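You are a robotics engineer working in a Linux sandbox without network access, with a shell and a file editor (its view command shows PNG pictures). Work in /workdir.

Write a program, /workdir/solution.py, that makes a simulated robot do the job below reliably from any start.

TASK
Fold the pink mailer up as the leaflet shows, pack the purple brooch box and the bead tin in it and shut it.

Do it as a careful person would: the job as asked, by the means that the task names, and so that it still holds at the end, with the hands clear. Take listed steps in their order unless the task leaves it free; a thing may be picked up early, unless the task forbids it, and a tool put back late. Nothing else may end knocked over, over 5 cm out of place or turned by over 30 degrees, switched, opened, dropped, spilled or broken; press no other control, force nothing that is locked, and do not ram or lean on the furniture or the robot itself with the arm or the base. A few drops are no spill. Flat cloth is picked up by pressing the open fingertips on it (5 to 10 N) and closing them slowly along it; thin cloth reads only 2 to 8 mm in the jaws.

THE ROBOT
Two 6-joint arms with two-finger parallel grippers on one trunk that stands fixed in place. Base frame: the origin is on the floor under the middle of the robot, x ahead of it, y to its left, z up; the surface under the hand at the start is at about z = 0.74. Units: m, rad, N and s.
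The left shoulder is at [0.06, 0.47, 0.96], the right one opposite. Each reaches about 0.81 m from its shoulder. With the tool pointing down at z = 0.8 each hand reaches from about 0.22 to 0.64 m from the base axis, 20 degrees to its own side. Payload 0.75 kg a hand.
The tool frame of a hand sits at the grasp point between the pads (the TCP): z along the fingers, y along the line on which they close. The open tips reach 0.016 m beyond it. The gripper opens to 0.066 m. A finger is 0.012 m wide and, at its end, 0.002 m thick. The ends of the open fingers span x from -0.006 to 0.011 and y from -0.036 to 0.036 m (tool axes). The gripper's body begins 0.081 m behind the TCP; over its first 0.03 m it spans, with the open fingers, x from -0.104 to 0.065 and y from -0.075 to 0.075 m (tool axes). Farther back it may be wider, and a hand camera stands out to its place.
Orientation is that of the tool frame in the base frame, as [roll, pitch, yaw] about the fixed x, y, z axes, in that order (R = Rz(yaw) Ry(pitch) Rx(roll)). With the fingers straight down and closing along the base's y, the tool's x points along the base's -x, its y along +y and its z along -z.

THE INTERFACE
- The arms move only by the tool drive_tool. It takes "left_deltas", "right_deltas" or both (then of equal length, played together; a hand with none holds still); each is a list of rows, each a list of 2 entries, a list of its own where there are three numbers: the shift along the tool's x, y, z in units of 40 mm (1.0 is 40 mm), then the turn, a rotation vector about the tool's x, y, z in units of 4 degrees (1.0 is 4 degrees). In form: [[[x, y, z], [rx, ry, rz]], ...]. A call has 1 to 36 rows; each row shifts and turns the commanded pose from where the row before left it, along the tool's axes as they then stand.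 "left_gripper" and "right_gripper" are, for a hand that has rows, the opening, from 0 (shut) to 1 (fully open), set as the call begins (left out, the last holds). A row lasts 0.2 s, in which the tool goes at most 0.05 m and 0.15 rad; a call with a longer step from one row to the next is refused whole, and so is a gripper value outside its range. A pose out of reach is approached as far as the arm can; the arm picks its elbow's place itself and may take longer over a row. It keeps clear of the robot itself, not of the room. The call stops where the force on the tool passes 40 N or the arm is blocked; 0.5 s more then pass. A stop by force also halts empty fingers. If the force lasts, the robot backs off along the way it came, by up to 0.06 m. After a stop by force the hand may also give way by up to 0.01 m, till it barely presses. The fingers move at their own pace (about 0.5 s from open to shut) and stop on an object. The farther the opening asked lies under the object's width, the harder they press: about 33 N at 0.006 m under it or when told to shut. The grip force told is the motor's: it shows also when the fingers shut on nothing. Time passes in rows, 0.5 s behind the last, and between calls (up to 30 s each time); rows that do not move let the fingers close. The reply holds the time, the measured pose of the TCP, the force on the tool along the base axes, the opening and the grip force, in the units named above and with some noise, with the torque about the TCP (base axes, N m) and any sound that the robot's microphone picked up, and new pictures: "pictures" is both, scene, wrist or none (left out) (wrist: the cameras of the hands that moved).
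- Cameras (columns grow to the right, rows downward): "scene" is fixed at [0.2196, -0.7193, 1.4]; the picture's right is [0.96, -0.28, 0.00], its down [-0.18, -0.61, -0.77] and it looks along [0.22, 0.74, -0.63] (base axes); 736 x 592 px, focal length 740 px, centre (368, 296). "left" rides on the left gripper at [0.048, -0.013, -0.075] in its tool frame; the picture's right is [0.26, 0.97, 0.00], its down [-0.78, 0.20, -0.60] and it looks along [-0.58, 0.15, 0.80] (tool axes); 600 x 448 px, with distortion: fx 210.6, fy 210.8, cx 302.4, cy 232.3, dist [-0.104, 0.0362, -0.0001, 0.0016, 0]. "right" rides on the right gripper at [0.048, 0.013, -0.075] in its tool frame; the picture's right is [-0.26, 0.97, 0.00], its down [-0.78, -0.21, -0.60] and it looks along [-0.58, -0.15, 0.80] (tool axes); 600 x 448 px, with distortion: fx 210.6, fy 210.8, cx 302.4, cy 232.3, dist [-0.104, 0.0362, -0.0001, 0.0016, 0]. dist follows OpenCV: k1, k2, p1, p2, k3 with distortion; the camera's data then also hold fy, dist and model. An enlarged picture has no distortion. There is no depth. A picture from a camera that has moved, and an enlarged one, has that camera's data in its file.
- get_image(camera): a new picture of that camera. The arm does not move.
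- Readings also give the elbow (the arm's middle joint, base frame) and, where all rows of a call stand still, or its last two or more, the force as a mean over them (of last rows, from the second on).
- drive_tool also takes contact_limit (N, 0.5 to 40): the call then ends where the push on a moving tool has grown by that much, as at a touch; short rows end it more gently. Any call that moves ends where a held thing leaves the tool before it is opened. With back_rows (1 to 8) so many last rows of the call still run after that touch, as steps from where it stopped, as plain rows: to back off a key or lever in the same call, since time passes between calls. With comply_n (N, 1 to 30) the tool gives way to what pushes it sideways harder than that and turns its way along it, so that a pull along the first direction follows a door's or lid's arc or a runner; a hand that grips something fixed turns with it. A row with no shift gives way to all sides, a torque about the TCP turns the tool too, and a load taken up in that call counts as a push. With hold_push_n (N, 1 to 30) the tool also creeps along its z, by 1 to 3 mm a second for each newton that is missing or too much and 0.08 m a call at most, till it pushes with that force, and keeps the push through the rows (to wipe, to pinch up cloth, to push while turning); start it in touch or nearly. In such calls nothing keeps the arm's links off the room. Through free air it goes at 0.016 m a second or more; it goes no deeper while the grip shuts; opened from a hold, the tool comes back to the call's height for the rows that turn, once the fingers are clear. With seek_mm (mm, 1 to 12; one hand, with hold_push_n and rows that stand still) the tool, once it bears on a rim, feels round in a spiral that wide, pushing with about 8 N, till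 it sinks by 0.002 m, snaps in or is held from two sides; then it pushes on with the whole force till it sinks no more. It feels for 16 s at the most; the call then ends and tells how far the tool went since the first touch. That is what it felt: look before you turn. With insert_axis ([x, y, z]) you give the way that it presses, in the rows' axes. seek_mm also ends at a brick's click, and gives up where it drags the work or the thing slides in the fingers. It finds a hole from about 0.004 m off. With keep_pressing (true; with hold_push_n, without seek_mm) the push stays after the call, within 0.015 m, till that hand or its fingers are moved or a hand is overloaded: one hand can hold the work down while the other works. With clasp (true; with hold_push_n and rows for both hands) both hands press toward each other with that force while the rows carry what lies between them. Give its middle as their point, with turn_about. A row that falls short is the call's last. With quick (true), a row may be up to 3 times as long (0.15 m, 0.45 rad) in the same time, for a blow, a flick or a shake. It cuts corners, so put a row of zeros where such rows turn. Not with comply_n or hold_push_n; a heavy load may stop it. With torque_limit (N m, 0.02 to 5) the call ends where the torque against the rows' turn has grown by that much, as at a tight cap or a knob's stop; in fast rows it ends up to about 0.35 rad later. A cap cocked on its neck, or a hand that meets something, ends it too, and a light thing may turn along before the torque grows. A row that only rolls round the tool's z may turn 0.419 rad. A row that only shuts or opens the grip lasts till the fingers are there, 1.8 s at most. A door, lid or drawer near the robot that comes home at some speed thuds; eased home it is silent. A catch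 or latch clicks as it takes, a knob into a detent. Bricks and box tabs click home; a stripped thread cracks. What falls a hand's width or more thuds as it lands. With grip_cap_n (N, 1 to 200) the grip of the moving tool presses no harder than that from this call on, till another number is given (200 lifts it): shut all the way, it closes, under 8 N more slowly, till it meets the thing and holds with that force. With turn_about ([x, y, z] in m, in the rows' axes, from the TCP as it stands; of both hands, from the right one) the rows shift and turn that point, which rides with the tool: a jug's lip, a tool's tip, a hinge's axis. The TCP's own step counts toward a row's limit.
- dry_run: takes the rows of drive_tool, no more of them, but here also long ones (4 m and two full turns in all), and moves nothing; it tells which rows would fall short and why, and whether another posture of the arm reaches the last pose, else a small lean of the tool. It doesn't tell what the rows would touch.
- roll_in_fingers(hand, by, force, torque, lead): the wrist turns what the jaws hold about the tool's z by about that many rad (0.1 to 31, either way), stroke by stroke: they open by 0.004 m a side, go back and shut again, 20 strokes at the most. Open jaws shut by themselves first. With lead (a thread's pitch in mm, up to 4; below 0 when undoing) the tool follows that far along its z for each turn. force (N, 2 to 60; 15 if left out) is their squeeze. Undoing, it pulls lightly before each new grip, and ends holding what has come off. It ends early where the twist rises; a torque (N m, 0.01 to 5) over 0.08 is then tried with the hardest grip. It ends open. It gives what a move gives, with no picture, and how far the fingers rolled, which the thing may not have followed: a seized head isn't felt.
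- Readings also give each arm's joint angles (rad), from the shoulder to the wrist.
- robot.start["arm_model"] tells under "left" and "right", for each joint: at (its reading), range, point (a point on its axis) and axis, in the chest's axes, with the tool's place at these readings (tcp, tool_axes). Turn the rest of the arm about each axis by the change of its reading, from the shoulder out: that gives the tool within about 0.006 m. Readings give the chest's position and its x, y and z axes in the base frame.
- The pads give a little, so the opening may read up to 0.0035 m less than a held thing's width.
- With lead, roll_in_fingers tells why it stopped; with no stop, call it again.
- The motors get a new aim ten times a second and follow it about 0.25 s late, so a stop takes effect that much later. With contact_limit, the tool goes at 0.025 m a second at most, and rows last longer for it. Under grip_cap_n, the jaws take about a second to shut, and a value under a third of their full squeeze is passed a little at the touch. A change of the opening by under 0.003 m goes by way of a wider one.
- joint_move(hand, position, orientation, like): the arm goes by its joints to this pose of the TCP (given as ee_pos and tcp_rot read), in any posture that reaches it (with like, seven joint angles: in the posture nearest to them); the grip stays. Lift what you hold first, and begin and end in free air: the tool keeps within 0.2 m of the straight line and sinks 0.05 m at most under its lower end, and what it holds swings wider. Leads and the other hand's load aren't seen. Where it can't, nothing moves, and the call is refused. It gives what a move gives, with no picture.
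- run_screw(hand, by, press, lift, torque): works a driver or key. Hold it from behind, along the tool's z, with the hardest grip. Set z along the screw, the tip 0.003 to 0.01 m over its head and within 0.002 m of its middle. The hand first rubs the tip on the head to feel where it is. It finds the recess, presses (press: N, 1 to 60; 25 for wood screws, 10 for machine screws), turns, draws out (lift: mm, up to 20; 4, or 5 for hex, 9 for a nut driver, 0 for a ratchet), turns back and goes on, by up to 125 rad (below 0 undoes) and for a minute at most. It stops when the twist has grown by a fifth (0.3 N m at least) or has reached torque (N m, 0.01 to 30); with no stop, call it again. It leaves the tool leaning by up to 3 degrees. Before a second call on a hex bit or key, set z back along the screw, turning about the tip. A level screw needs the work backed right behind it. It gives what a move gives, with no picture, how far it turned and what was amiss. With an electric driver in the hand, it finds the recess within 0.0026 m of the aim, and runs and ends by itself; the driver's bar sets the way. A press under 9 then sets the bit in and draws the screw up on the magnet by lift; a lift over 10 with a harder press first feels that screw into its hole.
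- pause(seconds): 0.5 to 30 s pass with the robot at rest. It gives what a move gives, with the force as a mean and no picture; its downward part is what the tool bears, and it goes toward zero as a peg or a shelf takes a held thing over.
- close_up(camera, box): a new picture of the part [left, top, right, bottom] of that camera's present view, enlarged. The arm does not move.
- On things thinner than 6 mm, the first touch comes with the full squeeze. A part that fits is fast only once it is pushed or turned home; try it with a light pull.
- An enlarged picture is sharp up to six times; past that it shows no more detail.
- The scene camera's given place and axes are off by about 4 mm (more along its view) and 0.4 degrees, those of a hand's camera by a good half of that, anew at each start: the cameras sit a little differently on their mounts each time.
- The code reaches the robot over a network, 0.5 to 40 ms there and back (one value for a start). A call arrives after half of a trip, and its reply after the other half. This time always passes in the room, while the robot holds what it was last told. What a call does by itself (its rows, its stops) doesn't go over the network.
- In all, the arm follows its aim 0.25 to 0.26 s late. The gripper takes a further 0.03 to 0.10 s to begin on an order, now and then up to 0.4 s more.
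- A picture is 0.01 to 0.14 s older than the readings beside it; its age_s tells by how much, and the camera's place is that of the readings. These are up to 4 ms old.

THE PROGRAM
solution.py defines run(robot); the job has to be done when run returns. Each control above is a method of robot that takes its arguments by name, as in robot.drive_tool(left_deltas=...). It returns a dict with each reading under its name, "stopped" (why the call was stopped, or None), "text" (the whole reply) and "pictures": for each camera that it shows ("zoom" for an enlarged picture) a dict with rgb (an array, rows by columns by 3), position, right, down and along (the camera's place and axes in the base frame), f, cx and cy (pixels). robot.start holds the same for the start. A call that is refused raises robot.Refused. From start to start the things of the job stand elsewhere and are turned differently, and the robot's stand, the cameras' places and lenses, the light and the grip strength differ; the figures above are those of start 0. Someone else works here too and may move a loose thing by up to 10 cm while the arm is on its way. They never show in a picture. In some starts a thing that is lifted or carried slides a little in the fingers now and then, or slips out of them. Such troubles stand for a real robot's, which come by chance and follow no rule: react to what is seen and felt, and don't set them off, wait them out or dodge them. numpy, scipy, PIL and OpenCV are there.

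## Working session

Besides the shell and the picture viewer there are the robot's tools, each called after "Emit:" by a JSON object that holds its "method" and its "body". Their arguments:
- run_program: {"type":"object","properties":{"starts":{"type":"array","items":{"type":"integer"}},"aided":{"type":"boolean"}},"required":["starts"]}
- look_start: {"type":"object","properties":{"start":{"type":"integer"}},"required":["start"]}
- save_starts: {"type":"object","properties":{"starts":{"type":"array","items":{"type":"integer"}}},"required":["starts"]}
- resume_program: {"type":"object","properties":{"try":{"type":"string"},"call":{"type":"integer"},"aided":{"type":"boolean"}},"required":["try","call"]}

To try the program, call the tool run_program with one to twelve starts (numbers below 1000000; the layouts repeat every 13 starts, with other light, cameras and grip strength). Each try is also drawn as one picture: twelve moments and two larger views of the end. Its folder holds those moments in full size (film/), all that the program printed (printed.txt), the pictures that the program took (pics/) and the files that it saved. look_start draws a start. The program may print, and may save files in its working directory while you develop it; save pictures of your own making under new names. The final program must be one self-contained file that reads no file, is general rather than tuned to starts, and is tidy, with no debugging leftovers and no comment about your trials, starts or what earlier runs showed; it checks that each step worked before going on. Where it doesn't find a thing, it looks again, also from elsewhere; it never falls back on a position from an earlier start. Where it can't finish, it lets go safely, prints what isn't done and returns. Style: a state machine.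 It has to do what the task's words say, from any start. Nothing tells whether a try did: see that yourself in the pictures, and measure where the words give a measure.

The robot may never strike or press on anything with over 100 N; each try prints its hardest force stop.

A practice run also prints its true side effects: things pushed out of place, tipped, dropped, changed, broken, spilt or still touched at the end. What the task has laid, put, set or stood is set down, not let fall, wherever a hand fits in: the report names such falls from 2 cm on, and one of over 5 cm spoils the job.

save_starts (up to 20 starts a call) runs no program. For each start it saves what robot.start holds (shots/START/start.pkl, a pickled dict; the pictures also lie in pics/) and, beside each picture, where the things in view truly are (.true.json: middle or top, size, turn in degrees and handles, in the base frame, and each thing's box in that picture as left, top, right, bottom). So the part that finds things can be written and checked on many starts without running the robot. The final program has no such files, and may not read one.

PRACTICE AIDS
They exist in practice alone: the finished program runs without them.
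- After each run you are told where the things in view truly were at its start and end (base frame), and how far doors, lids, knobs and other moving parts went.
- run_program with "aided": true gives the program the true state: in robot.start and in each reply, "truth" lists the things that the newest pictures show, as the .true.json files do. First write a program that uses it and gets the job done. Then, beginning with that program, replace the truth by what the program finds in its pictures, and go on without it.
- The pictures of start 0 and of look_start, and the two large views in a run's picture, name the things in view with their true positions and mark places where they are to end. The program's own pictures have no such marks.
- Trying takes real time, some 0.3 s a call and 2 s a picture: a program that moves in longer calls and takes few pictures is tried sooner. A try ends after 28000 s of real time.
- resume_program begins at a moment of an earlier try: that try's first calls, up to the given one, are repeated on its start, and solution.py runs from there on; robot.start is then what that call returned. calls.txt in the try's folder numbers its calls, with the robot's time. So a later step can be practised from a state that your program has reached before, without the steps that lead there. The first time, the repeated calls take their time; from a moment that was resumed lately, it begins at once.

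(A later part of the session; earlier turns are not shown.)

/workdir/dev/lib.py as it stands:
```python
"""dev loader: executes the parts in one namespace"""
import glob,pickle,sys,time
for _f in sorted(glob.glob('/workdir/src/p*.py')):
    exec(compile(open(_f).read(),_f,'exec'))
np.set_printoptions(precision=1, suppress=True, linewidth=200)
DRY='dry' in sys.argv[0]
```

```bash
cd /workdir; cat src/p6_steps.py
```

```text
# ---------------------------------------------------------------- the steps of the job

EAR_IN = 66
HOVER = 110
SLOTS = {"brooch box": (-29, -4), "bead tin": (33, -4)}
GRIP = at((0, -6, 6), tool((0, -0.2, 1), V))    # across a thing whose length lies along y


class Job(Watcher):

    def __init__(self, robot):
        super().__init__(robot)
        self.load = None
        self.ears_folded, self.set_in = set(), set()

    def slide_to(self, x, force=6):
        """Drags the mailer under both hands till it lies square, so far ahead of the robot; it trails a little."""
        arms, goal = self.arms, on_table(x, 0, -90)
        spots = [(195, 0), (195, 40)] + ([(135, 90), (120, 198)] if self.angles["back"] < 10 else [])
        for side in SIDES:
            spot = max(np.multiply(spots, (side, 1)), key=lambda spot: min(280, apply(arms.frame, (*spot, 0))[0]))
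            if self.angles["outer", side] < 15:
                self.hold(side, spot, leaning(side, 8, 20), force)
            else:
                self.hold(side, (side * 20, -20), leaning(side, 21), force)
        start, held = arms.frame, {side: arms.wanted(side) for side in SIDES}
        paths = {side: [inverse(start) @ blend(start, goal, share) @ held[side] for share in sweep(0, 1.12, 0.25)]
                 for side in SIDES}
        push = {side: force * (0.55 * unit(paths[side][-1][:3, 3] - held[side][:3, 3]) - Z) for side in SIDES}
        arms.move(paths, step=7, swing=2, push=push, stay=1)
        arms.frame = goal
        self.note('slid')
        self.rise(*SIDES)

    def take_wing(self):
        """Gets the jaws round the lid's left wing."""
        arms, root, length = self.arms, np.array([-WING_ROOT, 198, 0]), WING_TIP - WING_ROOT
        shape = self.angles["back"], self.angles["lid"], self.angles["wing", LEFT]
        if shape[0] > 20:
            self.travel({LEFT: self.on_wing(*shape, 95)}, grip={LEFT: 44})
            arms.move({LEFT: self.on_wing(*shape)})
            arms.move({LEFT: self.on_wing(*shape)}, grip={LEFT: 0}, stay=3)
        else:
            self.hold(RIGHT, (60, 198), leaning(RIGHT, 35))
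            if shape[2] < 16:
                self.pry(LEFT, root, -U, length, -V, 40)
                self.rise(LEFT, height=60)
            on_arc = self.scoop(LEFT, root, -U, length, tool(leaning(LEFT, 48), V))
            arms.move({LEFT: [on_arc(15), on_arc(30)]}, step=6, push={LEFT: NO_PUSH})
            self.angles["wing", LEFT] = 34
            arms.move({LEFT: self.on_wing(0, 0, 36, 30)}, grip={LEFT: 26})
            arms.move({LEFT: self.on_wing(0, 0, 36)}, grip={LEFT: 0}, stay=3)
            self.rise(RIGHT, height=30)
        self.note('gripped')
        if not 1.1 < arms.width(LEFT) < 5:
            raise Trouble("the wing is not between the jaws")

    @staticmethod
    def on_wing(wall, lid, wing, depth=18):
        pose = folded({"back": wall, "lid": lid, ("wing", LEFT): wing})["wing", LEFT]
        return pose @ at((-WING_ROOT - depth, 198, CARD / 2), tool((-cos(10), sin(10), 0), V))

    def crease_back(self, top=158):
        """Swings the lid over by its wing and presses the back wall so far that it stands upright when let go."""
        arms = self.arms

        def swung(wall):
            lid = np.interp(wall, (60, 110, 145, 165), (0, -15, -18, -26))
            return self.on_wing(wall, lid, np.interp(wall, (0, 80, 120, 150), (36, 8, 0, -15)))

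        def on_wall(wall):
            return at(apply(folded({"back": wall})["back"], (30, HALF_DEPTH + 50, 0)), tool(leaning(RIGHT, 18, 25), Z))

        def swing(start, end, push):
            arms.move({LEFT: [swung(wall) for wall in sweep(start, end, 10)]}, step=12, push={LEFT: push})

        self.hold(RIGHT, (-10, -36), leaning(RIGHT, 24, 0), entry=(0, 0, 25))
        swing(min(self.angles["back"], 59), 60, -2 * V + Z)
        swing(60, 108, -3 * V - Z)
        arms.move({LEFT: swung(110)}, push={LEFT: -3 * V - 5 * Z}, stay=2)
        self.rise(RIGHT, height=12)
        self.note('free')
        self.shift(RIGHT, (220, -15, 90))
        swing(110, 148, -2 * V - 5 * Z)
        self.note('over')
        arms.move({RIGHT: [place((170, 15, 70)) @ on_wall(130), place((0, 8, 25)) @ on_wall(130)]}, step=30)
        arms.move({RIGHT: [on_wall(140), on_wall(150), on_wall(top)], LEFT: [swung(148), swung(150), swung(top)]}, step=8,
                  push={RIGHT: -5 * Z, LEFT: -2 * Z})
        self.note('top')
        self.insist(RIGHT, [V, Z], 7)
        self.note('top')
        arms.move({RIGHT: place((0, 8, 25)) @ on_wall(130), LEFT: swung(148)}, push={RIGHT: NO_PUSH, LEFT: -2 * V - 3 * Z})
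        self.shift(RIGHT, (190, 10, 45), step=30)
        swing(148, 95, NO_PUSH)
        ahead = on_table(424, 20, -95)
        arms.move({LEFT: inverse(arms.frame) @ ahead @ swung(95)}, step=14, swing=2)
        arms.frame = ahead
        arms.move({LEFT: swung(95)}, grip={LEFT: 40}, stay=2)
        arms.move({LEFT: self.on_wing(95, -10, 5, 85)})
        self.angles.update({"back": 85, "lid": 0, ("wing", LEFT): 5, ("back ear", LEFT): -14, ("back ear", RIGHT): -14})

    def raise_back(self):
        self.take_wing()
        self.crease_back()

    def crease_front(self, top=144):
        arms, length = self.arms, 60.3
        root = np.array([36, -HALF_DEPTH, 0])
        self.hold(RIGHT, (86, 14), leaning(RIGHT, 42, 0), 21, entry=(45, -20, 50))
        if self.angles["front"] < 16:
            self.pry(LEFT, root, -V, length, -U, 48, 11, lean=11)
        on_arc = self.scoop(LEFT, root, -V, length, tool(leaning(LEFT, 33, -62), -U), depth=10)
        self.note('under')
        self.work(LEFT, [on_arc(angle) for angle in sweep(0, 60, 10)], 2 * Z + 2 * V, step=7)
        self.note('60')
        self.work(LEFT, [on_arc(angle) for angle in sweep(60, 110)], 4.5 * V, step=8)
        self.note('110')
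        self.work(LEFT, [on_arc(angle) for angle in sweep(110, top, 10)], 3 * V - 5 * Z, step=8)
        self.note('top')
        self.insist(LEFT, [Z], 7)
        self.note('top')
        self.work(LEFT, [on_arc(angle) for angle in sweep(top, 70)], NO_PUSH, step=10)
        self.angles.update({"front": 88, ("front ear", LEFT): -15, ("front ear", RIGHT): -15})
        self.rise(LEFT, height=90)
        self.let_go(RIGHT, (45, -20, 45))

    def fold_ear(self, side, end, top=142):
        """Pushes an ear of the front (end -1) or back wall round its upright crease."""
        arms, name = self.arms, ("front ear" if end < 0 else "back ear", side)
        wall = self.angles["front" if end < 0 else "back"]
        height = 22 if end < 0 else 17
        hinge = np.array([side * EAR_ROOT, end * (HALF_DEPTH + height / np.tan(np.radians(wall))), height])

        axes = tool(leaning(side, 52, -17), -V) if end > 0 else tool(leaning(side, 35), Z)

        def behind(angle, radius=43, off=5):
            way = side * cos(angle) * U - end * sin(angle) * V
            return at(hinge + radius * way + off * (side * sin(angle) * U + end * cos(angle) * V), axes)

        first = min(self.angles[name], 0) - 10
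        start = behind(first, off=22)
        self.travel({side: place(65 * Z + 55 * side * U) @ start}, grip={side: 0})
        arms.move({side: start})
        arms.move({side: [behind(angle) for angle in sweep(first, top)]}, step=10)
        self.note('top')
        arms.wait(4)
        arms.move({side: [behind(angle) for angle in sweep(top, 55, 30)]}, step=14)
        self.angles[name] = 80
        self.ears_folded.add(name)
        self.shift(side, (side * 70, 0, 65))

    def ear_out(self, name, side):
        return (name, side) not in self.ears_folded or self.angles[name, side] < EAR_IN

    def fold_ears(self, side):
        self.hold(-side, (-side * 20, -20), leaning(-side, 21))
        for end, name in (1, "back ear"), (-1, "front ear"):
            if self.ear_out(name, side):
                self.fold_ear(side, end)
        self.rise(-side)

    @staticmethod
    def on_flap(side, outer, roll, panel, reach, v=-33):
        """A point on the outside of a side flap, `reach` from its pair of top creases."""
        top = np.interp(roll, (0, 80, 180), (0, 58, 66))
        pose = folded({("outer", side): outer, ("top", side): top, ("inner", side): roll - top})[panel, side]
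        return apply(pose, (side * (INNER_ROOT + reach if panel == "inner" else TOP_ROOT - reach), v, 0))

    def hold_floor(self, side):
        """Pins the floor with the hand that stands opposite a side wall."""
        self.hold(-side, (-side * 24, -6), leaning(-side, 15, -30), entry=(0, -12, 85), camera=V - 0.2 * side * U)

    def raise_flap(self, side):
        """Brings a side flap up with one finger, so that it stays standing."""
        way, root, length = side * U, np.array([side * HALF_WIDTH, -4, 0]), INNER_TIP - HALF_WIDTH
        axes = tool(leaning(side, 48) - 0.2 * V, -V)
        self.hold_floor(side)
        if apply(folded(self.angles)["inner", side], (side * INNER_TIP, 0, 0))[2] < 16:
            self.pry(side, root + 64.4 * way, way, length - 64.4, -V, 48)
        self.scoop(side, root, way, length, axes, 19)
        self.note('under')
        path = [at(self.on_flap(side, outer, 22, "inner", 42, -4), axes, finger(axes, way)) for outer in sweep(-10, 80)]
        self.work(side, path, -way, step=10)
        self.note('up')
        self.arms.wait(3)
        self.work(side, place(130 * way + 10 * Z) @ path[-1], NO_PUSH)
        self.angles.update(flap(side, 44, 8))
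        self.let_go(-side, (0, -12, 85))

    def roll_flap(self, side):
        """One hand pushes the flap over the ears; the other takes over, folds it down and pins the floor before it."""
        arms, way = self.arms, side * U

        def astride(u, z, lean, opening=33):
            axes = tool(leaning(side, lean) - 0.2 * V, -V)
            return at((side * u, -5, z), axes, finger(axes, way, opening))

        def inside(roll, reach=None):
            reach = reach or np.interp(roll, (90, 180), (50, 37))
            spot = self.on_flap(side, 90, roll, "inner", reach, -5) + 2 * (Z * sin(roll) + way * cos(roll))
            return at(spot, tool(leaning(-side, 38, -14), V - 0.2 * way))

        self.travel({side: astride(262, 22, 50, OPEN)}, grip={side: OPEN})
        self.work(side, [astride(u, z, 50, OPEN) for u, z in ((200, 20), (135, 28), (103, 42))], -2 * way, step=12)
        self.work(side, astride(102, 50, 46), -2 * way - 2 * Z, grip={side: 33}, stay=2)
        if self.angles["top", side] + self.angles["inner", side] > 55:
            self.work(side, astride(100, 43, 36), -way - 5 * Z, step=5, swing=4, stay=1)
        self.note('over')
        self.shift(-side, 40 * Z, push={-side: NO_PUSH})
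        arms.move({-side: [place(-35 * way + 8 * Z) @ inside(45), inside(45)]})
        self.work(-side, [inside(roll) for roll in sweep(45, 115)], 1.5 * way - 1.5 * Z, step=9)
        self.note('110')
        arms.move({side: astride(100, 46, 60), -side: inside(142)}, push={side: -3 * way, -side: 3 * way - Z}, step=8, swing=5)
        self.note('135')
        for _ in range(3):
            self.work(-side, [inside(roll) for roll in sweep(135, 172)], 5 * way + Z, step=6, stay=1)
            self.note('172')
            self.work(-side, [inside(160, 40), inside(160, 53)], way - Z, step=6)
            self.work(-side, inside(180, 53), 8 * way - Z, step=5, stay=3)
            self.note('low')
            if (self.tip(side) - self.tip(-side)) @ way < 7.5:
                break
        self.work(-side, inside(180, 62), 5 * way - 6 * Z, step=5, stay=1)
        self.work(-side, inside(180, 62), 2 * way - 16 * Z, stay=2)
        self.note('pinned')
        arms.move({side: astride(118, 58, 60)}, push={side: NO_PUSH})
        self.angles.update({**flap(side, 90, 180), ("back ear", side): 90, ("front ear", side): 90})

    def seat_flap(self, side, clicks):
        """Presses the tabs of a rolled side wall home with the flat of the shut fingers."""
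        arms, spot = self.arms, (side * 87, -5)
        axes = tool(leaning(side, 60) - 0.2 * V, -V)
        arms.move({side: at((side * 105, -5, 82), axes)}, grip={side: 0}, stay=2)
        level, force = self.land(side, spot, axes, 68), 10
        poses = {side: at((*spot, level - 1), axes), -side: place(10 * Z) @ arms.wanted(-side)}
        arms.move({side: poses[side]}, push={side: -force * Z}, stay=2)
        self.work(-side, poses[-side], 2 * side * U, step=5)
        for _ in range(12):
            arms.move(poses, push={side: -force * Z - 5 * side * U, -side: 7 * side * U - 4 * Z}, stay=4)
            if arms.clicks > clicks:
                break
            force = min(27, force + np.clip(0.5 * (35.5 - arms.felt(side)), 0, 4))
        self.note(f'force {force:.1f} felt {arms.felt(side):.0f} rounds {_}')
        arms.move(poses, push={side: -4 * Z, -side: NO_PUSH}, stay=2)
        arms.move({side: at((*spot, level + 8), axes)}, push={side: NO_PUSH})
        self.shift(side, (side * 70, 0, 35))

    def fold_side(self, side):
        clicks = self.arms.clicks
        self.hold_floor(side)
        self.roll_flap(side)
        self.seat_flap(side, clicks)
        self.shift(-side, (-side * 6, 0, 8), push={-side: NO_PUSH})
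        self.shift(-side, (-side * 55, -15, 80))

    def carry_to(self, x):
        """Moves the mailer by a finished side wall till it stands square, so far ahead of the robot."""
        arms, goal, side = self.arms, on_table(x, 0, -90), RIGHT if self.locked(RIGHT) else LEFT
        pose = at((side * 95, -22, 44), tool(Z - 0.3 * V, -V))
        self.travel({side: place(50 * Z - 15 * V) @ pose}, grip={side: 40})
        arms.move({side: pose})
        arms.move({side: pose}, grip={side: 0}, stay=3)
        arms.move({side: inverse(arms.frame) @ goal @ pose}, step=8, swing=3, stay=1)
        arms.frame = goal
        arms.move({side: pose}, grip={side: 40}, stay=2)
        self.shift(side, 50 * Z - 15 * V)

    def move_to(self, x):
        if any(map(self.locked, SIDES)):
            self.carry_to(x)
        else:
            self.slide_to(x)

    def on_panel(self, name, changes, spot, back, camera):
        """A pose with the fingers in a panel's plane; spot and directions are those of the flat blank."""
        return folded({**self.angles, **changes})[name] @ at((*spot, CARD / 2), tool((*back, 0), np.r_[camera, 0]))

    def bend_wings(self, top=85, lean=32):
        """Takes both wings between the jaws and turns them forward."""
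        arms = self.arms

        def held(side, angle, out=0):
            back = np.array([side * sin(lean), cos(lean)])
            return self.on_panel(("wing", side), {("wing", side): angle}, (side * 121, 200) + out * back, back, (side, 0))

        first = {side: self.angles["wing", side] for side in SIDES}
        self.travel({side: held(side, first[side], 60) for side in SIDES}, grip={side: 44 for side in SIDES})
        arms.move({side: held(side, first[side]) for side in SIDES})
        arms.move({side: held(side, first[side]) for side in SIDES}, grip={side: 0 for side in SIDES}, stay=3)
        arms.move({side: [held(side, angle) for angle in np.linspace(first[side], top, 7)] for side in SIDES}, swing=5)
        arms.wait(4)
        arms.move({side: [held(side, angle) for angle in sweep(top, 50)] for side in SIDES})
        self.angles.update({("wing", side): 45 for side in SIDES})
        arms.move({side: held(side, 50) for side in SIDES}, grip={side: 30 for side in SIDES}, stay=2)
        arms.move({side: held(side, 50, 55) for side in SIDES})

    def crease_wing(self, side):
        """Pinches a wing toward the lid, one finger behind the lid, so that it stays square."""
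        lid, axes = folded(self.angles)["lid"], tool((side * sin(58), cos(58), 0), V)

        def astride(u, ahead, behind):
            return lid @ at((side * u, 196, CARD / 2 + (ahead - behind) / 2), axes)

        def go(u, ahead, behind, push, **options):
            self.work(side, astride(u, ahead, behind), -side * push * U, grip={side: ahead + behind}, **options)

        self.hold(-side, (-side * 22, -12), unit((-side * 0.08, -0.2, 1)), camera=V, entry=(0, -17, 85))
        self.travel({side: astride(165, 28, 16)}, grip={side: 44})
        go(112, 28, 16, 0, step=12)
        go(88, 34, 10, 2.5, step=6)
        go(68, 31, 3, 3, step=6)
        go(54, 15, 2, 1.5, step=4, stay=2)
        self.note('pinched')
        self.arms.wait(3)
        go(68, 32, 10, 0, step=6)
        go(150, 32, 14, 0)
        self.angles["wing", side] = 88
        self.let_go(-side, (0, -20, 80))

    def hold_rim(self, side, force=14):
        """Pins the mailer by the top of a finished side wall, clear of the lid's way."""
        self.hold(side, (side * 94.5, -22), leaning(side, 48), force, entry=(side * 25, 0, 35), level=66, camera=-V)

    def bend_tuck(self, side=RIGHT, top=92, lean=24):
        """Takes the tuck flap between the jaws and turns it forward."""
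        arms, back = self.arms, np.array([side * sin(lean), cos(lean)])

        def held(angle, out=0):
            return self.on_panel("tuck", {"tuck": angle}, (side * 36, 274) + out * back, back, (side, 0))

        first = self.angles["tuck"]
        self.hold_rim(-side)
        self.travel({side: place(side * 85 * U) @ held(first, 10)}, grip={side: 44})
        arms.move({side: held(first)})
        arms.move({side: held(first)}, grip={side: 0}, stay=3)
        arms.move({side: [held(angle) for angle in sweep(first, top)]}, swing=5)
        arms.wait(3)
        arms.move({side: [held(angle) for angle in sweep(top, 52)]})
        self.angles["tuck"] = 50
        arms.move({side: held(52)}, grip={side: 30}, stay=2)
        arms.move({side: held(52, 55)})
        self.let_go(-side, (-side * 30, 0, 30))

    def best_way_round(self, side, pose):
        """Of a thing's two like poses, the one whose grip leaves the hand most room and freedom."""
        hand, obstacles = self.arms.hands[side], cKDTree(self.card())

        def merit(pose):
            try:
                postures = [hand.posture(place(height * Z) @ pose @ GRIP) for height in (25, HOVER)]
            except Trouble:
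                return -np.inf
            return min(hand.room(postures[0], obstacles), *map(hand.freedom, postures))

        return max(pose, pose @ place(axes=turn(Z, 180)), key=merit)

    def pick(self, thing):
        """Looks at a thing from straight above and lifts it a little; gives the hand's side."""
        arms, pose = self.arms, self.places[thing]
        for _ in range(4):
            side = RIGHT if pose[1, 3] < 0 else LEFT
            expected = self.best_way_round(side, pose)
            self.travel({side: place(HOVER * Z) @ inverse(arms.frame) @ expected @ GRIP}, grip={side: OPEN}, stay=1)
            above = self.views = [self.view(self.cameras[side])]
            middle = self.find(thing)[:2, 3]
            pose, score = search_thing(self.views, thing, middle - 8, middle + 8, 1)
            pose = min(pose, pose @ place(axes=turn(Z, 180)), key=lambda pose: gap(pose, expected)[1])
            self.note(f'hover {thing} {score:.2f}', pose)
            if self.views is above and max(gap(pose, expected)) < 14:
                break
        else:
            raise Trouble(f"the {thing} does not stay where it is seen")
        held = inverse(arms.frame) @ pose @ GRIP
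        arms.move({side: [place(35 * Z) @ held, held]}, step=15, stay=1)
        arms.move({side: held}, grip={side: 0}, stay=4)
        self.check_load(side, thing)
        self.load = side
        self.shift(side, 14 * Z, step=7)
        return side

    def check_load(self, side, thing):
        if abs(self.arms.width(side) - THINGS[thing][0] + 2) > 5:
            raise Slip(f"the {thing} is not square between the jaws")

    def set_down(self, side, pose):
        """Lowers what a hand holds the last few millimetres and opens the jaws a little."""
        arms = self.arms
        arms.move({side: place(-Z) @ pose}, step=4, push={side: -3 * Z}, stay=1)
        arms.move({side: place(-Z) @ pose}, grip={side: min(OPEN, arms.width(side) + 10)}, push={side: NO_PUSH}, stay=3)
        self.load = None

    def park(self, thing):
        """Sets a thing down beside the room that the folding needs."""
        side = self.pick(thing)
        card, hand = cKDTree(self.card()), self.arms.hands[side]
        spot = max(((400, -side * y, TABLE) for y in (395, 440, 490)), key=lambda spot: min(card.query(spot)[0], 105))
        start, end = self.arms.wanted(side), inverse(self.arms.frame) @ place(spot, turn(Z, 90)) @ GRIP
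        track = hand.between(hand.joints, hand.posture(self.arms.frame @ place(14 * Z) @ end))
        poses = [inverse(self.arms.frame) @ hand.pose(joints) for joints in track]
        self.arms.move({side: [place((start[2, 3] - pose[2, 3]) * Z) @ pose for pose in poses]}, step=25)
        self.check_load(side, thing)
        self.set_down(side, end)
        self.places[thing] = place(spot, turn(Z, 90))
        self.rise(side, height=70)

    def pack(self, thing):
        arms = self.arms
        side = self.pick(thing)
        end = place((*SLOTS[thing], CARD)) @ GRIP
        self.rise(side, height=45 if np.linalg.norm(self.tip(side)) > 260 else 96)
        self.travel({side: place((side * 150 - end[0, 3], -70, 90)) @ end})
        self.check_load(side, thing)
        arms.move({side: [place((0, -25, 85)) @ end, place((0, -6, 50)) @ end, place(8 * Z) @ end]}, step=18)
        self.check_load(side, thing)
        self.set_down(side, end)
        self.note('set')
        arms.move({side: [place((0, -6, 50)) @ end, place((0, -30, 95)) @ end]})
        self.set_in.add(thing)

    def shut_lid(self, side=RIGHT):
        """Pinches the corner of lid and tuck flap, leads the flap in behind the front wall and presses the lid down."""
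        arms = self.arms

        def contacts(rise, tuck, back):
            self.angles.update({"back": back, "lid": 180 - back - rise, "tuck": tuck})
            poses = folded(self.angles)
            return apply(poses["lid"], (side * 20, TUCK_ROOT - 35, 0)), apply(poses["tuck"], (side * 20, TUCK_ROOT + 36, 0))

        def pinching(rise, tuck, back=87):
            on_lid, on_tuck = contacts(rise, tuck, back)
            outward, lean = unit(np.cross(U, on_lid - on_tuck)), np.interp(rise, (35, 80), (10, 54))
            axes = tool(outward * cos(lean) + side * U * sin(lean), side * U)
            return at((on_lid + on_tuck) / 2, axes), min(OPEN, np.linalg.norm(on_lid - on_tuck)), outward

        def pressing(rise, tilt):
            axes = turn(U, tilt) @ tool(leaning(side, 10), side * U)
            return at(contacts(rise, 90, 87)[0], axes, finger(axes, V, width))

        rise, width = 180 - self.angles["back"] - self.angles["lid"], 46
        self.hold_rim(-side)
        if rise > 24 or self.angles["tuck"] < 70:
            pose, width, outward = pinching(rise, self.angles["tuck"], self.angles["back"])
            self.travel({side: place(18 * outward + 110 * side * U) @ pose}, grip={side: OPEN})
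            arms.move({side: [place(14 * outward + 15 * side * U) @ pose, place(4 * outward) @ pose]}, step=14)
            against = 0
            for stage, tuck in (82, 58), (70, 66), (58, 76), (48, 87), (41, 98), (37, 104), (34, 108), (26, 107), (20, 100):
                pose, width, outward = pinching(min(stage, rise), tuck)
                self.work(side, pose, against * V - 2.5 * outward, step=8, swing=5, grip={side: width}, stay=1)
                against = np.clip(against + 0.18 * (apply(pose, TIP) - self.tip(side))[1], -2, 5)
                self.note(f'{stage:.0f} {against:.1f}')
            self.work(side, [pressing(17, 20), pressing(14, -8)], -3 * Z, step=6, swing=5)
        else:
            self.travel({side: pressing(rise + 20, -8)}, grip={side: width})
        self.note('turned')
        self.work(side, pressing(0, -8), -7 * Z, step=5, stay=2)
        self.note('down')
        arms.wait(8)
        self.rise(side, height=130)
        self.note('free')
        self.let_go(-side, (-side * 30, 0, 60))
```

```bash
cd /workdir; cat src/p7_machine.py; cat dev/e1.py; cat dev/dry.py; cat build.py
```

```text
# ---------------------------------------------------------------- the state machine

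class State(Enum):
    SURVEY = "find the blank"
    LOOK = "see how the mailer stands"
    CLEAR = "move the things clear of the blank"
    PLACE = "bring the mailer into reach"
    BACK_WALL = "raise the back wall"
    FRONT_WALL = "raise the front wall"
    EARS = "fold the ears in"
    FLAP = "raise the side flaps"
    SIDE_WALL = "roll the side walls over the ears"
    WINGS = "bend the lid's wings"
    WING = "crease the lid's wings"
    TUCK = "bend the tuck flap"
    PACK = "pack the brooch box and the bead tin"
    SHUT = "shut the lid"
    DONE = "done"


# Where the arms work best on the mailer: its x, and the leeway in x, y and yaw.
STATIONS = {State.BACK_WALL: (306, (11, 25, 6)), State.FRONT_WALL: (423, (15, 24, 9)),
            **dict.fromkeys((State.EARS, State.FLAP, State.SIDE_WALL), (418, (22, 30, 11))),
            **dict.fromkeys((State.WINGS, State.WING, State.TUCK, State.PACK, State.SHUT), (380, (25, 30, 9)))}


class Machine(Job):
    """Each state does one step; then the mailer is looked at, and what is seen decides the next state."""

    TRIES = 7

    def __init__(self, robot):
        super().__init__(robot)
        self.tries = Counter()
        self.placings = 0

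    def in_the_way(self, thing):
        self.sighted(thing)
        x, y, z = self.places[thing][:3, 3]
        return abs(y) < 335 or x < 290 or cKDTree(self.card()).query((x, y, z))[0] < 70

    def packed(self, thing):
        middle = self.arms.frame[:2, 3]
        pose, score = search_thing(self.views, thing, middle - 70, middle + 70, 2, CARD)
        inside = np.all(np.abs(apply(inverse(self.arms.frame), pose[:3, 3])[:2]) < (70, 40))
        self.note(f'packed {thing} {apply(inverse(self.arms.frame), pose[:3, 3]).round()} {score:.2f}', False)
        return thing in self.set_in and inside and score > 0.3

    def step_due(self):
        """The first step of the job that is still to be done, with what it is to be done to."""
        angles, loose = self.angles, [side for side in SIDES if not self.locked(side)]
        for thing in THINGS:
            if loose and self.in_the_way(thing):
                return State.CLEAR, thing
        if len(loose) == 2 and angles["back"] < 72:
            return State.BACK_WALL,
        if len(loose) == 2 and angles["front"] < 70:
            return State.FRONT_WALL,
        for side in loose:
            if angles["outer", side] < 30 and (self.ear_out("back ear", side) or self.ear_out("front ear", side)):
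                return State.EARS, side
        for side in loose:
            return State.FLAP if angles["outer", side] < 30 else State.SIDE_WALL, side
        shutting = angles["lid"] > 30 and len(self.set_in) == len(THINGS)
        if shutting and angles["lid"] > 84:
            return State.DONE,
        if min(angles["wing", side] for side in SIDES) < 30:
            return State.WINGS,
        for side in SIDES:
            if angles["wing", side] < 80:
                return State.WING, side
        if not shutting and angles["tuck"] < 38:
            return State.TUCK,
        for thing in THINGS:
            if not shutting and not self.packed(thing):
                return State.PACK, thing
        return State.SHUT,

    def next_state(self):
        """The step that is due, unless the mailer has to be brought to its station first."""
        step = self.step_due()
        if step[0] in STATIONS and self.placings < 3:
            x, leeway = STATIONS[step[0]]
            off = np.abs(np.subtract(coordinates(self.arms.frame), (x, 0, -90)))
            if np.any(off * (1 + self.tries[step] / 4) > leeway):
                return State.PLACE, x
        return step

    def release(self):
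        """Sets down what is carried, lets go of the card and draws both hands back."""
        arms = self.arms
        if self.load and arms.width(self.load) > 30:
            self.set_down(self.load, place((8 - self.tip(self.load)[2]) * Z) @ arms.wanted(self.load))
        self.load = None
        for side in sorted(SIDES, key=lambda side: arms.hands[side].push[2], reverse=True):
            opening = min(OPEN, arms.width(side) + 25) if arms.width(side) > 1 else 0
            for back in 0, 45, 45:
                try:
                    arms.move({side: arms.wanted(side) @ place(-back * Z)}, grip={side: opening}, push={side: NO_PUSH}, stay=1)
                except Trouble as trouble:
                    print(f"While drawing back: {trouble}.")
        arms.align()

    def act(self, state, *what):
        """Carries out one state and gives the next."""
        if state is State.LOOK:
            self.look()
            return self.next_state()
        self.placings = self.placings + 1 if state is State.PLACE else 0
        {State.SURVEY: self.survey, State.CLEAR: self.park, State.PLACE: self.move_to,
         State.BACK_WALL: self.raise_back, State.FRONT_WALL: self.crease_front, State.EARS: self.fold_ears,
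         State.FLAP: self.raise_flap, State.SIDE_WALL: self.fold_side, State.WINGS: self.bend_wings,
         State.WING: self.crease_wing, State.TUCK: self.bend_tuck, State.PACK: self.pack,
         State.SHUT: self.shut_lid}[state](*what)
        return State.LOOK,

    def run(self, step=(State.SURVEY,)):
        while step[0] is not State.DONE:
            self.entered(step)
            state = step[0]
            self.tries[step] += state is not State.PLACE
            if self.tries[step] > self.TRIES:
                raise Trouble(f"I could not {state.value}")
            try:
                step = self.act(*step)
                self.tries[State.LOOK,] = 0
            except Trouble as trouble:
                print(f"Trying to {state.value}: {trouble}.")
                self.release()
                step = step if state is State.SURVEY else (State.LOOK,)


def run(robot):
    machine = Machine(robot)
    try:
        machine.run()
        print("The mailer is folded, packed and shut.")
    except Trouble as trouble:
        machine.release()
        print(f"The job is not finished: {trouble}.")
from dev import *
class E1(Dev):
    notecams=('scene',)
"""dry run of the machine: python dry.py [dx dy dyaw] [v]"""
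from fake import *
import lib
class F2(Fake):
    Refused=KeyError
    def joint_move(s,**kw): return s.read()
    def read(s):
        r=super().read(); r['left_contact_force']=r['right_contact_force']=[0,0,30]
        for side in SIDES:
            if s.w[side]==0: r[NAME[side]+'_width']=s.job.gripw/1000
        return r
class M(Machine):
    gripw=2; err=(0,0,0)
    def note(s,*a): pass
    def fitted(s,*a): pass
    def entered(s,step):
        if step[0] is not State.LOOK: print(f'== {s.arms.robot.t:.0f}s',step[0].name,*step[1:],np.round(coordinates(s.arms.frame)))
        s.step=step if step[0] is not State.LOOK else s.step
        if step[0] in(State.PACK,State.CLEAR): s.gripw=THINGS[step[1]][0]-2
        else: s.gripw=2
    def view(s,c): return None
    def close_view(s): return None
    def sighted(s,t): return True
    def packed(s,t): return t in s.set_in
    def land(s,side,spot,axes,level,tip=TIP): super().land(side,spot,axes,level,tip); return level
    def look(s):
        if s.step[0] in(State.PLACE,State.BACK_WALL): s.arms.frame=moved(s.arms.frame,s.err)
        if s.step[0] is State.SHUT: s.angles.update(back=90,lid=90,tuck=90)
        super().look()
lib.search_place=lambda v,f,*a:f
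lib.fit_mailer=lambda v,f,a,p:(f,a,1)
lib.calibrate=lambda c,v,f:(f,np.ones(9))
lib.search_thing=lambda v,t,*a:(J.places[t],1)
def dry(err=(0,0,0),quiet=False,places=None):
    global J
    f=F2(); J=j=M(f); f.job=j; j.err=err
    j.places=places or {'brooch box':on_table(300,330,40),'bead tin':on_table(450,-250,-20)}
    for side,h in j.arms.hands.items():
        def row(q,F,h=h,side=side):
            if sys._getframe(1).f_code.co_name=='play': f.rows[side].append(q)
            return Hand.aim_at(h,q,F)
        h.aim_at=row
    j.run(); print('total',round(f.t),'s',f.n,'calls')
if __name__=='__main__':
    dry(tuple(map(float,sys.argv[1:4])) if len(sys.argv)>3 else (0,0,0))
import glob,re,sys
parts=[open(f).read().strip('\n') for f in sorted(glob.glob('/workdir/src/p*.py'))]
s='\n\n\n'.join(parts)+'\n'
s=re.sub(r'^ *self\.(note|fitted|entered)\(.*\n','',s,flags=re.M)
open(sys.argv[1] if len(sys.argv)>1 else '/workdir/solution.py','w').write(s)
compile(s,'solution','exec'); print(s.count('\n'),'lines; longest',max(map(len,s.split('\n'))))
```

```bash
cd /workdir; cat dev/dev.py; cat dev/fake.py; cat dev/ed.py; cat o.sh seq.sh; ls dev; ls runs | tail -30
```

```text
from lib import *
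import os,traceback,copy
State._missing_=classmethod(lambda c,v:c.LOOK)
def short(n): return ''.join(w[0] for w in n.split()[2:])
KEY={'bw':'back','fw':'front','l':'lid','tf':'tuck'}
for s,c in((-1,'l'),(1,'r')):
    for k,n in(('lw','wing'),('be','back ear'),('fe','front ear'),('ow','outer'),('wt','top'),('iw','inner')): KEY[c+k]=(n,s)
RK={v:k for k,v in KEY.items()}
def out(o):
    with open('out.txt','a') as g: g.write(o.replace('. ',' ').replace('.]',']').replace('   ',' ').replace('  ',' ').replace('[ ','[')+'\n')
import builtins
_print=builtins.print
def _both(*a,**k): _print(*a,**k); out('!! '+' '.join(map(str,a))[:200])
class Count:
    def __init__(s,robot,n): s.r=robot; s.n=n; s.start=robot.start; s.Refused=getattr(robot,'Refused',Exception); s.T={}; s.clock=robot.start.get('clock',0); s.shots=[]; s.keep=False
    def __getattr__(s,k):
        def f(**kw):
            s.n+=1; r=getattr(s.r,k)(**kw)
            if 'clock' in r:
                s.clock=r['clock']; s.keep=s.keep and sys._getframe(2).f_code.co_name=='play' and 'views_from' in [sys._getframe(i).f_code.co_name for i in range(3,7)]
                if not s.keep: s.T={}; s.shots=[]
                with open('log.txt','a') as g: g.write(f"{s.n} {r['clock']:.0f}s "+' | '.join(f"{h[0]} p{(np.array(r[h+'_ee_pos'])*1000-(0,0,740)).round().astype(int)} F{np.array(r[h+'_contact_force']).round().astype(int)} q{np.degrees(np.array(r[h+'_joint angles'])[JOINTS]).round().astype(int)} w{r[h+'_width']*1000:.1f}" for h in('left','right')).replace('  ',' ').replace('  ',' ')+'\n')
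            if r.get('pictures'):
                s.keep='views_from' in [sys._getframe(i).f_code.co_name for i in range(1,4)]
                s.T.update({t['name']:t for t in r.get('truth',[])})
                for c,p in r['pictures'].items(): s.shots.append((kw.get('camera',c),{**p,'rgb':cv2.imencode('.webp',p['rgb'],[cv2.IMWRITE_WEBP_QUALITY,101])[1]}))
            if r.get('stopped'): out(f'[{s.n}] STOPPED '+r['stopped'][:90])
            for l in r['text'].split('\n'):
                if k in('drive_tool','pause') and not any(w in l for w in('stopped in','clock','_ee_pos','tcp_rot','force','torque:','width','joint','elbow','chest','truth','stops so far')) and l.strip(): out(f'   [{s.n}]>> '+l[:160])
            return r
        return f
_play=Arms.play
def play(s,tracks,**kw):
    _play(s,tracks,**kw); f=sys._getframe(1); names=[]
    while f and len(names)<4: names.append(f.f_code.co_name); f=f.f_back
    with open('joints.pkl','ab') as g:
        for side in tracks:
            h=s.hands[side]; pickle.dump(dict(n=s.robot.n,side=side,names=names,want=h.joints,aim=h.invert(h.aim,h.joints),read=h.joints_read(s.reading),drift=h.drift,push=h.push,track=np.array(tracks[side]),stay=kw.get('stay',0),w=s.width(side)),g)
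Arms.play=play
def true_angles(T,frame):
    A={short(n):t['now'] for n,t in T.items() if 'now' in t}
    v=frame[:3,1]; ax={short(k):np.array(t['axis']) for k,t in T.items() if 'axis' in t}
    def via(keys,sg):
        for k in keys:
            if k in ax:
                a=ax[k]*(-1 if k[0]=='r' else 1)*sg
                return np.degrees(np.arctan2(a[2],a@v*sg))
    for k,keys,sg in(('bw',('lbe','rbe'),1),('fw',('lfe','rfe'),-1)):
        if k not in A and via(keys,sg) is not None: A[k]=via(keys,sg)
    if 'l' not in A and 'bw' in A and via(('llw','rlw'),1) is not None: A['l']=wrap(via(('llw','rlw'),1)-A['bw'])
    return A
def tpose(t): return on_table(t['centre'][0]*1000,t['centre'][1]*1000,t['yaw'])
class Dev(Machine):
    notecams=None; D=np.eye(4); stop=None; notes=True
    def head(s,tag): return f'[{s.arms.robot.n} {s.arms.robot.clock:.0f}s] {tag}'
    def note(s,tag,what=None):
        rb=s.arms.robot; o=s.head(tag); n0=rb.n
        if what is None and s.notes:
            ims=[]
            for c in s.notecams or ('scene','right' if s.arms.hands[LEFT].push[2]<-12 else 'left'):
                im=rb.get_image(camera=c)['pictures'][c]['rgb'][...,::-1].copy(); cv2.putText(im,f'{rb.n} {tag}',(5,22),0,0.7,(0,255,255),2); ims.append(cv2.resize(im,(600,448)))
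            cv2.imwrite(f's{n0:03d}.jpg',np.hstack(ims))
            m=rb.T.get('pink mailer')
            if m: o+=f" dM{np.round(coordinates(inverse(s.arms.frame)@s.D@tpose(m)))}"+(f" tilt{m['tilt']}" if m.get('tilt') else '')
            o+=''.join(f' {k}={v:.0f}' for k,v in sorted(true_angles(rb.T,s.arms.frame).items()) if abs(v-s.base.get(KEY[k],0))>(12 if k[-1]=='e' else 3))
        if what is None:
            for side in SIDES:
                p=s.tip(side); w=apply(s.arms.wanted(side),TIP)
                if p[2]<150 or np.linalg.norm(p-w)>3: o+=f' |{NAME[side][0]} {p.round(0)} e{(p-w).round(1)} w{s.arms.width(side):.0f}'
        elif tag.startswith('survey'):
            m=rb.T.get('pink mailer')
            if m: s.D=s.arms.frame@inverse(tpose(m)); o=s.head('survey')+f" minshare {min(eval(tag[7:]))} D{np.subtract(coordinates(s.arms.frame),coordinates(tpose(m)))}"
            o+=' '.join(f' {np.degrees(h.offsets)}{h.shift}' for h in s.arms.hands.values())
        elif tag.startswith('hover'):
            t=rb.T.get('purple brooch box' if 'brooch' in tag else 'bead tin'); o+=f' {np.round(coordinates(what))}'
            if t: x,y,a=np.subtract(coordinates(inverse(s.D)@what),coordinates(tpose(t))); o+=f' err{np.array([x,y,wrap(a+90,180)])}'
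            pickle.dump(dict(shots=rb.shots,T=rb.T,cams=(s.scene,*s.cameras.values()),D=s.D),open(f'hover{rb.n:03d}.pkl','wb'))
        out('  '+o)
    def fitted(s,frame,angles,shares):
        rb=s.arms.robot; A=true_angles(rb.T,frame); m=rb.T.get('pink mailer')
        pickle.dump(dict(shots=rb.shots,T=rb.T,A=A,cams=(s.scene,*s.cameras.values()),D=s.D,frame=s.arms.frame,angles=s.angles,fit=(frame,angles)),open(f'look{rb.n:03d}.pkl','wb'))
        o=s.head('look')+f' {np.round(coordinates(frame))} q'+'/'.join(f'{100*q:.0f}' for q in shares)
        if m: o+=f" err{np.array(coordinates(inverse(frame)@s.D@tpose(m)))}"+(f" tilt{m['tilt']}" if m.get('tilt') else '')
        for n,v in angles.items():
            k=RK[n]; wrong=k in A and abs(A[k]-v)>(10 if k[-1] in 'e' or k[1:] in('wt','iw') else 5)
            if wrong or abs(v-s.base.get(n,0))>(12 if k[-1]=='e' else 4): o+=f' {k}={v:.0f}'+(f'({A[k]:.0f}!)' if wrong else '')
        s.base=dict(angles); out('  '+o)
    def entered(s,step):
        a=s.arms; rb=a.robot
        if step[0] is State.LOOK and s.left is not None:
            s.left-=1
        if step[0] is not State.LOOK:
            keep=a.reading,s.views; s.n=rb.n; a.robot=a.reading=None; w=s.whole_scene=copy.copy(s.whole_scene); w.votes=w.shade=w.rosiness=None; s.views=[]
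            pickle.dump(({k:v for k,v in s.__dict__.items() if k not in('stop','left')},step),open(f'st{s.n:03d}.pkl','wb')); a.robot=rb; a.reading,s.views=keep
            out(s.head(' '.join([step[0].name,*map(str,step[1:])]))+time.strftime(' @%M:%S'))
            if time.time()>END or s.tries[step]>=4 or s.stop and s.stop(step) or s.left is not None and s.left<=0: raise KeyboardInterrupt
def go(robot,path=None,stop=None,steps=None,cls=Dev,first=None,minutes=30):
    global END; END=time.time()+60*minutes
    builtins.print=_both
    if isinstance(path,list):
        cands=path; path=None
        for c in cands:
            run,n=c.split(':'); d=f'/workdir/runs/{run}'
            t=[float(l.split()[1]) for l in open(d+'/calls.txt') if l.split()[0]==n][0]
            if abs(t-robot.start['clock'])<0.15: path=f'{d}/st{int(n):03d}.pkl'
        assert path or robot.start['clock']==0
    if path:
        j=cls.__new__(cls); j.__dict__,step=pickle.load(open(path,'rb')); j.arms.robot=Count(robot,j.n); j.arms.reading=robot.start; step=first or step; j.arms.__dict__.setdefault('aligned',True); j.arms.__dict__.setdefault('clicks',0); j.__dict__.setdefault('placings',0)
    else: j=cls(Count(robot,0)); step=(State.SURVEY,); j.base={}
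    j.stop=stop; j.left=steps
    try: j.run(step); out(j.head('DONE'))
    except KeyboardInterrupt: out('halted')
    except Trouble as t: print('GIVE UP',t); j.release()
    except Exception: out(traceback.format_exc())
from view import *
import view
class Fake:
    """follows the wanted joints exactly and reports what the hands come near"""
    def __init__(s): s.start=START; s.n=0; s.t=0; s.w={-1:66,1:66}; s.rows={-1:[],1:[]}; s.pts={}; s.out=[]
    def read(s):
        r={'stopped':None,'text':'','clock':s.t}
        for side,h in s.job.arms.hands.items():
            P=h.chain(h.joints)[0]; q=np.zeros(7); q[JOINTS]=h.joints; n=NAME[side]
            r.update({n+'_ee_pos':P[:3,3]/1000,n+'_tcp_rot':Rotation.from_matrix(P[:3,:3]).as_euler('xyz'),n+'_joint angles':q,n+'_width':s.w[side]/1000})
        return r
    def pause(s,seconds): s.t+=seconds; s.n+=1; return s.read()
    def drive_tool(s,**kw):
        s.n+=1; job=s.job; M=job.arms.frame; T={n:cKDTree(p) for n,p in panelpts(job.angles).items()}; near={}; n=0; Q={}
        def rec(k,d,lim=7):
            if d<lim: near[k]=min(d,near.get(k,99))
        for side in SIDES:
            rows=kw.get(NAME[side]+'_deltas',[]); n=max(n,len(rows))
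            if NAME[side]+'_gripper' in kw: s.w[side]=66*kw[NAME[side]+'_gripper']
            for a,b in rows:
                if np.linalg.norm(a)*40>50 or np.linalg.norm(b)*4>8.59: print('ROW TOO LONG',s.n,side,rows.index([a,b]),len(rows),np.array(a)*40,np.array(b)*4)
            Q[side]=s.rows[side]; s.rows[side]=[]
        HP={side:handpts(s.w[side]) for side in SIDES}
        for i in range(max(map(len,Q.values()))):
            W={}
            for side in SIDES:
                h=job.arms.hands[side]; q=Q[side][i] if Q[side] else h.joints; P=inverse(M)@h.pose(q); c='LR'[side>0]
                W[side]={k:apply(P,p) for k,p in HP[side].items()}
                if not Q[side]: continue
                rec(c+' pitch',np.degrees(abs(q[4])),18); rec(c+' limit',np.degrees(min((q-h.limits[:,0]).min(),(h.limits[:,1]-q).min())),6); rec(c+' elbow',np.degrees(q[2]),42)
                for k,p in W[side].items():
                    for nn,t in T.items():
                        if k=='finger' and abs(job.angles.get(nn,0))<3 and t.data[:,2].max()<4: continue
                        rec(f'{c}{k}/{nm(nn)}',t.query(p,distance_upper_bound=12)[0].min()-1.4)
                    if k!='finger': rec(f'{c}{k}/table',p[:,2].min())
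                    w_=apply(M,p); rec(f'{c}{k}/platform',np.hypot(np.maximum(w_[:,0]-178,0),np.maximum(w_[:,2]-833,0)).min(),12)
                    rec(f'{c}{k}/leaflet',(600+(w_[:,2]-740)*0.6-w_[:,0]).min(),10)
            rec('hands',cKDTree(np.vstack(list(W[-1].values()))).query(np.vstack(list(W[1].values())),distance_upper_bound=30)[0].min(),20)
        s.t+=0.2*n+0.5
        if near:
            f=sys._getframe(); L=[]
            while f:
                if 'p6_' in f.f_code.co_filename or 'p5_' in f.f_code.co_filename: L.append(f'{f.f_code.co_name}:{f.f_lineno}')
                f=f.f_back
            print(f'{s.t:.0f}s','>'.join(L[::-1][:2]),' '.join(f'{k}={v:.0f}' for k,v in near.items()))
        return s.read()
class Dry(Job):
    def note(s,tag,cams=None): pass
    def look(s,tag=''): pass
    def land(s,side,spot,axes,level,tip=TIP): super().land(side,spot,axes,level,tip); return level
    def draw(s,tag,**angles):
        a=s.arms; check(tag,{k:(a.wanted(k),a.robot.w[k]) for k in SIDES},{**s.angles,**angles.get('a',{})},a.frame[0,3],a.frame[1,3],out=a.robot.out)
def dry(x0,angles={}):
    f=Fake(); j=Dry(f); f.job=j; j.arms.frame=on_table(x0,0,-90); j.angles.update(angles)
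    for side,h in j.arms.hands.items():
        def row(q,F,h=h,side=side): f.rows[side].append(q); return Hand.aim_at(h,q,F)
        h.aim_at=row
    return j
def sub(f,a,b,n=1):
    f=f if '/' in f else [g for g in __import__('glob').glob('/workdir/src/p*.py') if g.split('/')[-1].startswith(f)][0]
    s=open(f).read(); assert s.count(a)>=1,(f,a)
    assert n!=1 or s.count(a)==1,('many',f,a)
    open(f,'w').write(s.replace(a,b))
def between(f,a,b,new):
    f=f if '/' in f else [g for g in __import__('glob').glob('/workdir/src/p*.py') if g.split('/')[-1].startswith(f)][0]
    s=open(f).read(); i=s.index(a); j=s.index(b,i+1) if b else len(s); open(f,'w').write(s[:i]+new+s[j:])
#!/bin/bash
# o.sh RUN [from-call] [width] [to-call]
for d in $(ls -d runs/$1 2>/dev/null || ls -d runs/$1*); do echo "== $d"; grep -v "STOPPED.*left the tool" $d/out.txt | awk -v n=${2:-0} -v m=${4:-9999} '{if (match($0,/\[[0-9]+/)) c=substr($0,RSTART+1,RLENGTH-1)+0; if (c>=n && c<=m) print}' | cut -c1-${3:-200}; done
#!/bin/bash
for d in runs/$1*; do echo ${d#runs/}: $(grep -E "^\[[0-9]+ [0-9]+s\] [A-Z]" $d/out.txt | sed -E 's/^\[([0-9]+) ([0-9]+)s\] /\1:/; s/ @.*//; s/_WALL//; s/ brooch box/b/; s/ bead tin/t/; s/PLACE [0-9]+/P/; s/ -1/L/; s/ 1$/R/' | tr '\n' ' ') $(tail -1 $d/out.txt | cut -c1-80); done
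__pycache__
a1.py
a2.py
a3.py
a4.py
a5.py
a6.py
a7.py
a8.py
arm.py
b1.py
b10.py
b11.py
b2.py
b3.py
b4.py
b5.py
b6.py
b7.py
b8.pkl
b8.py
b9.py
blank.py
c1.py
c10.py
c2.py
c3.py
c4.py
c5.py
c6.py
c7.py
c8.py
c9.py
cal11.pkl
cal11b.pkl
cal3.pkl
d1.py
d2.py
d3.py
d4.py
d5.py
d6.py
d7.py
d8.py
d9.py
dev.py
dev_old.py
dry.py
e1.py
e2.py
e3.py
ed.py
fake.py
k1.py
kin.py
lib.py
lk.py
pr.py
pries.py
reach.py
refit.py
rmap.py
st.py
tt.py
view.py
vp.py
072_start9
073_start8
074_start8
075_start8
076_start0
076_start1
076_start10
076_start11
076_start3
076_start4
076_start6
076_start8
077_start0
077_start1
077_start10
077_start4
077_start6
077_start8
078_start0
078_start1
078_start11
078_start15
078_start16
078_start18
078_start20
078_start22
078_start23
078_start25
078_start4
078_start8
```

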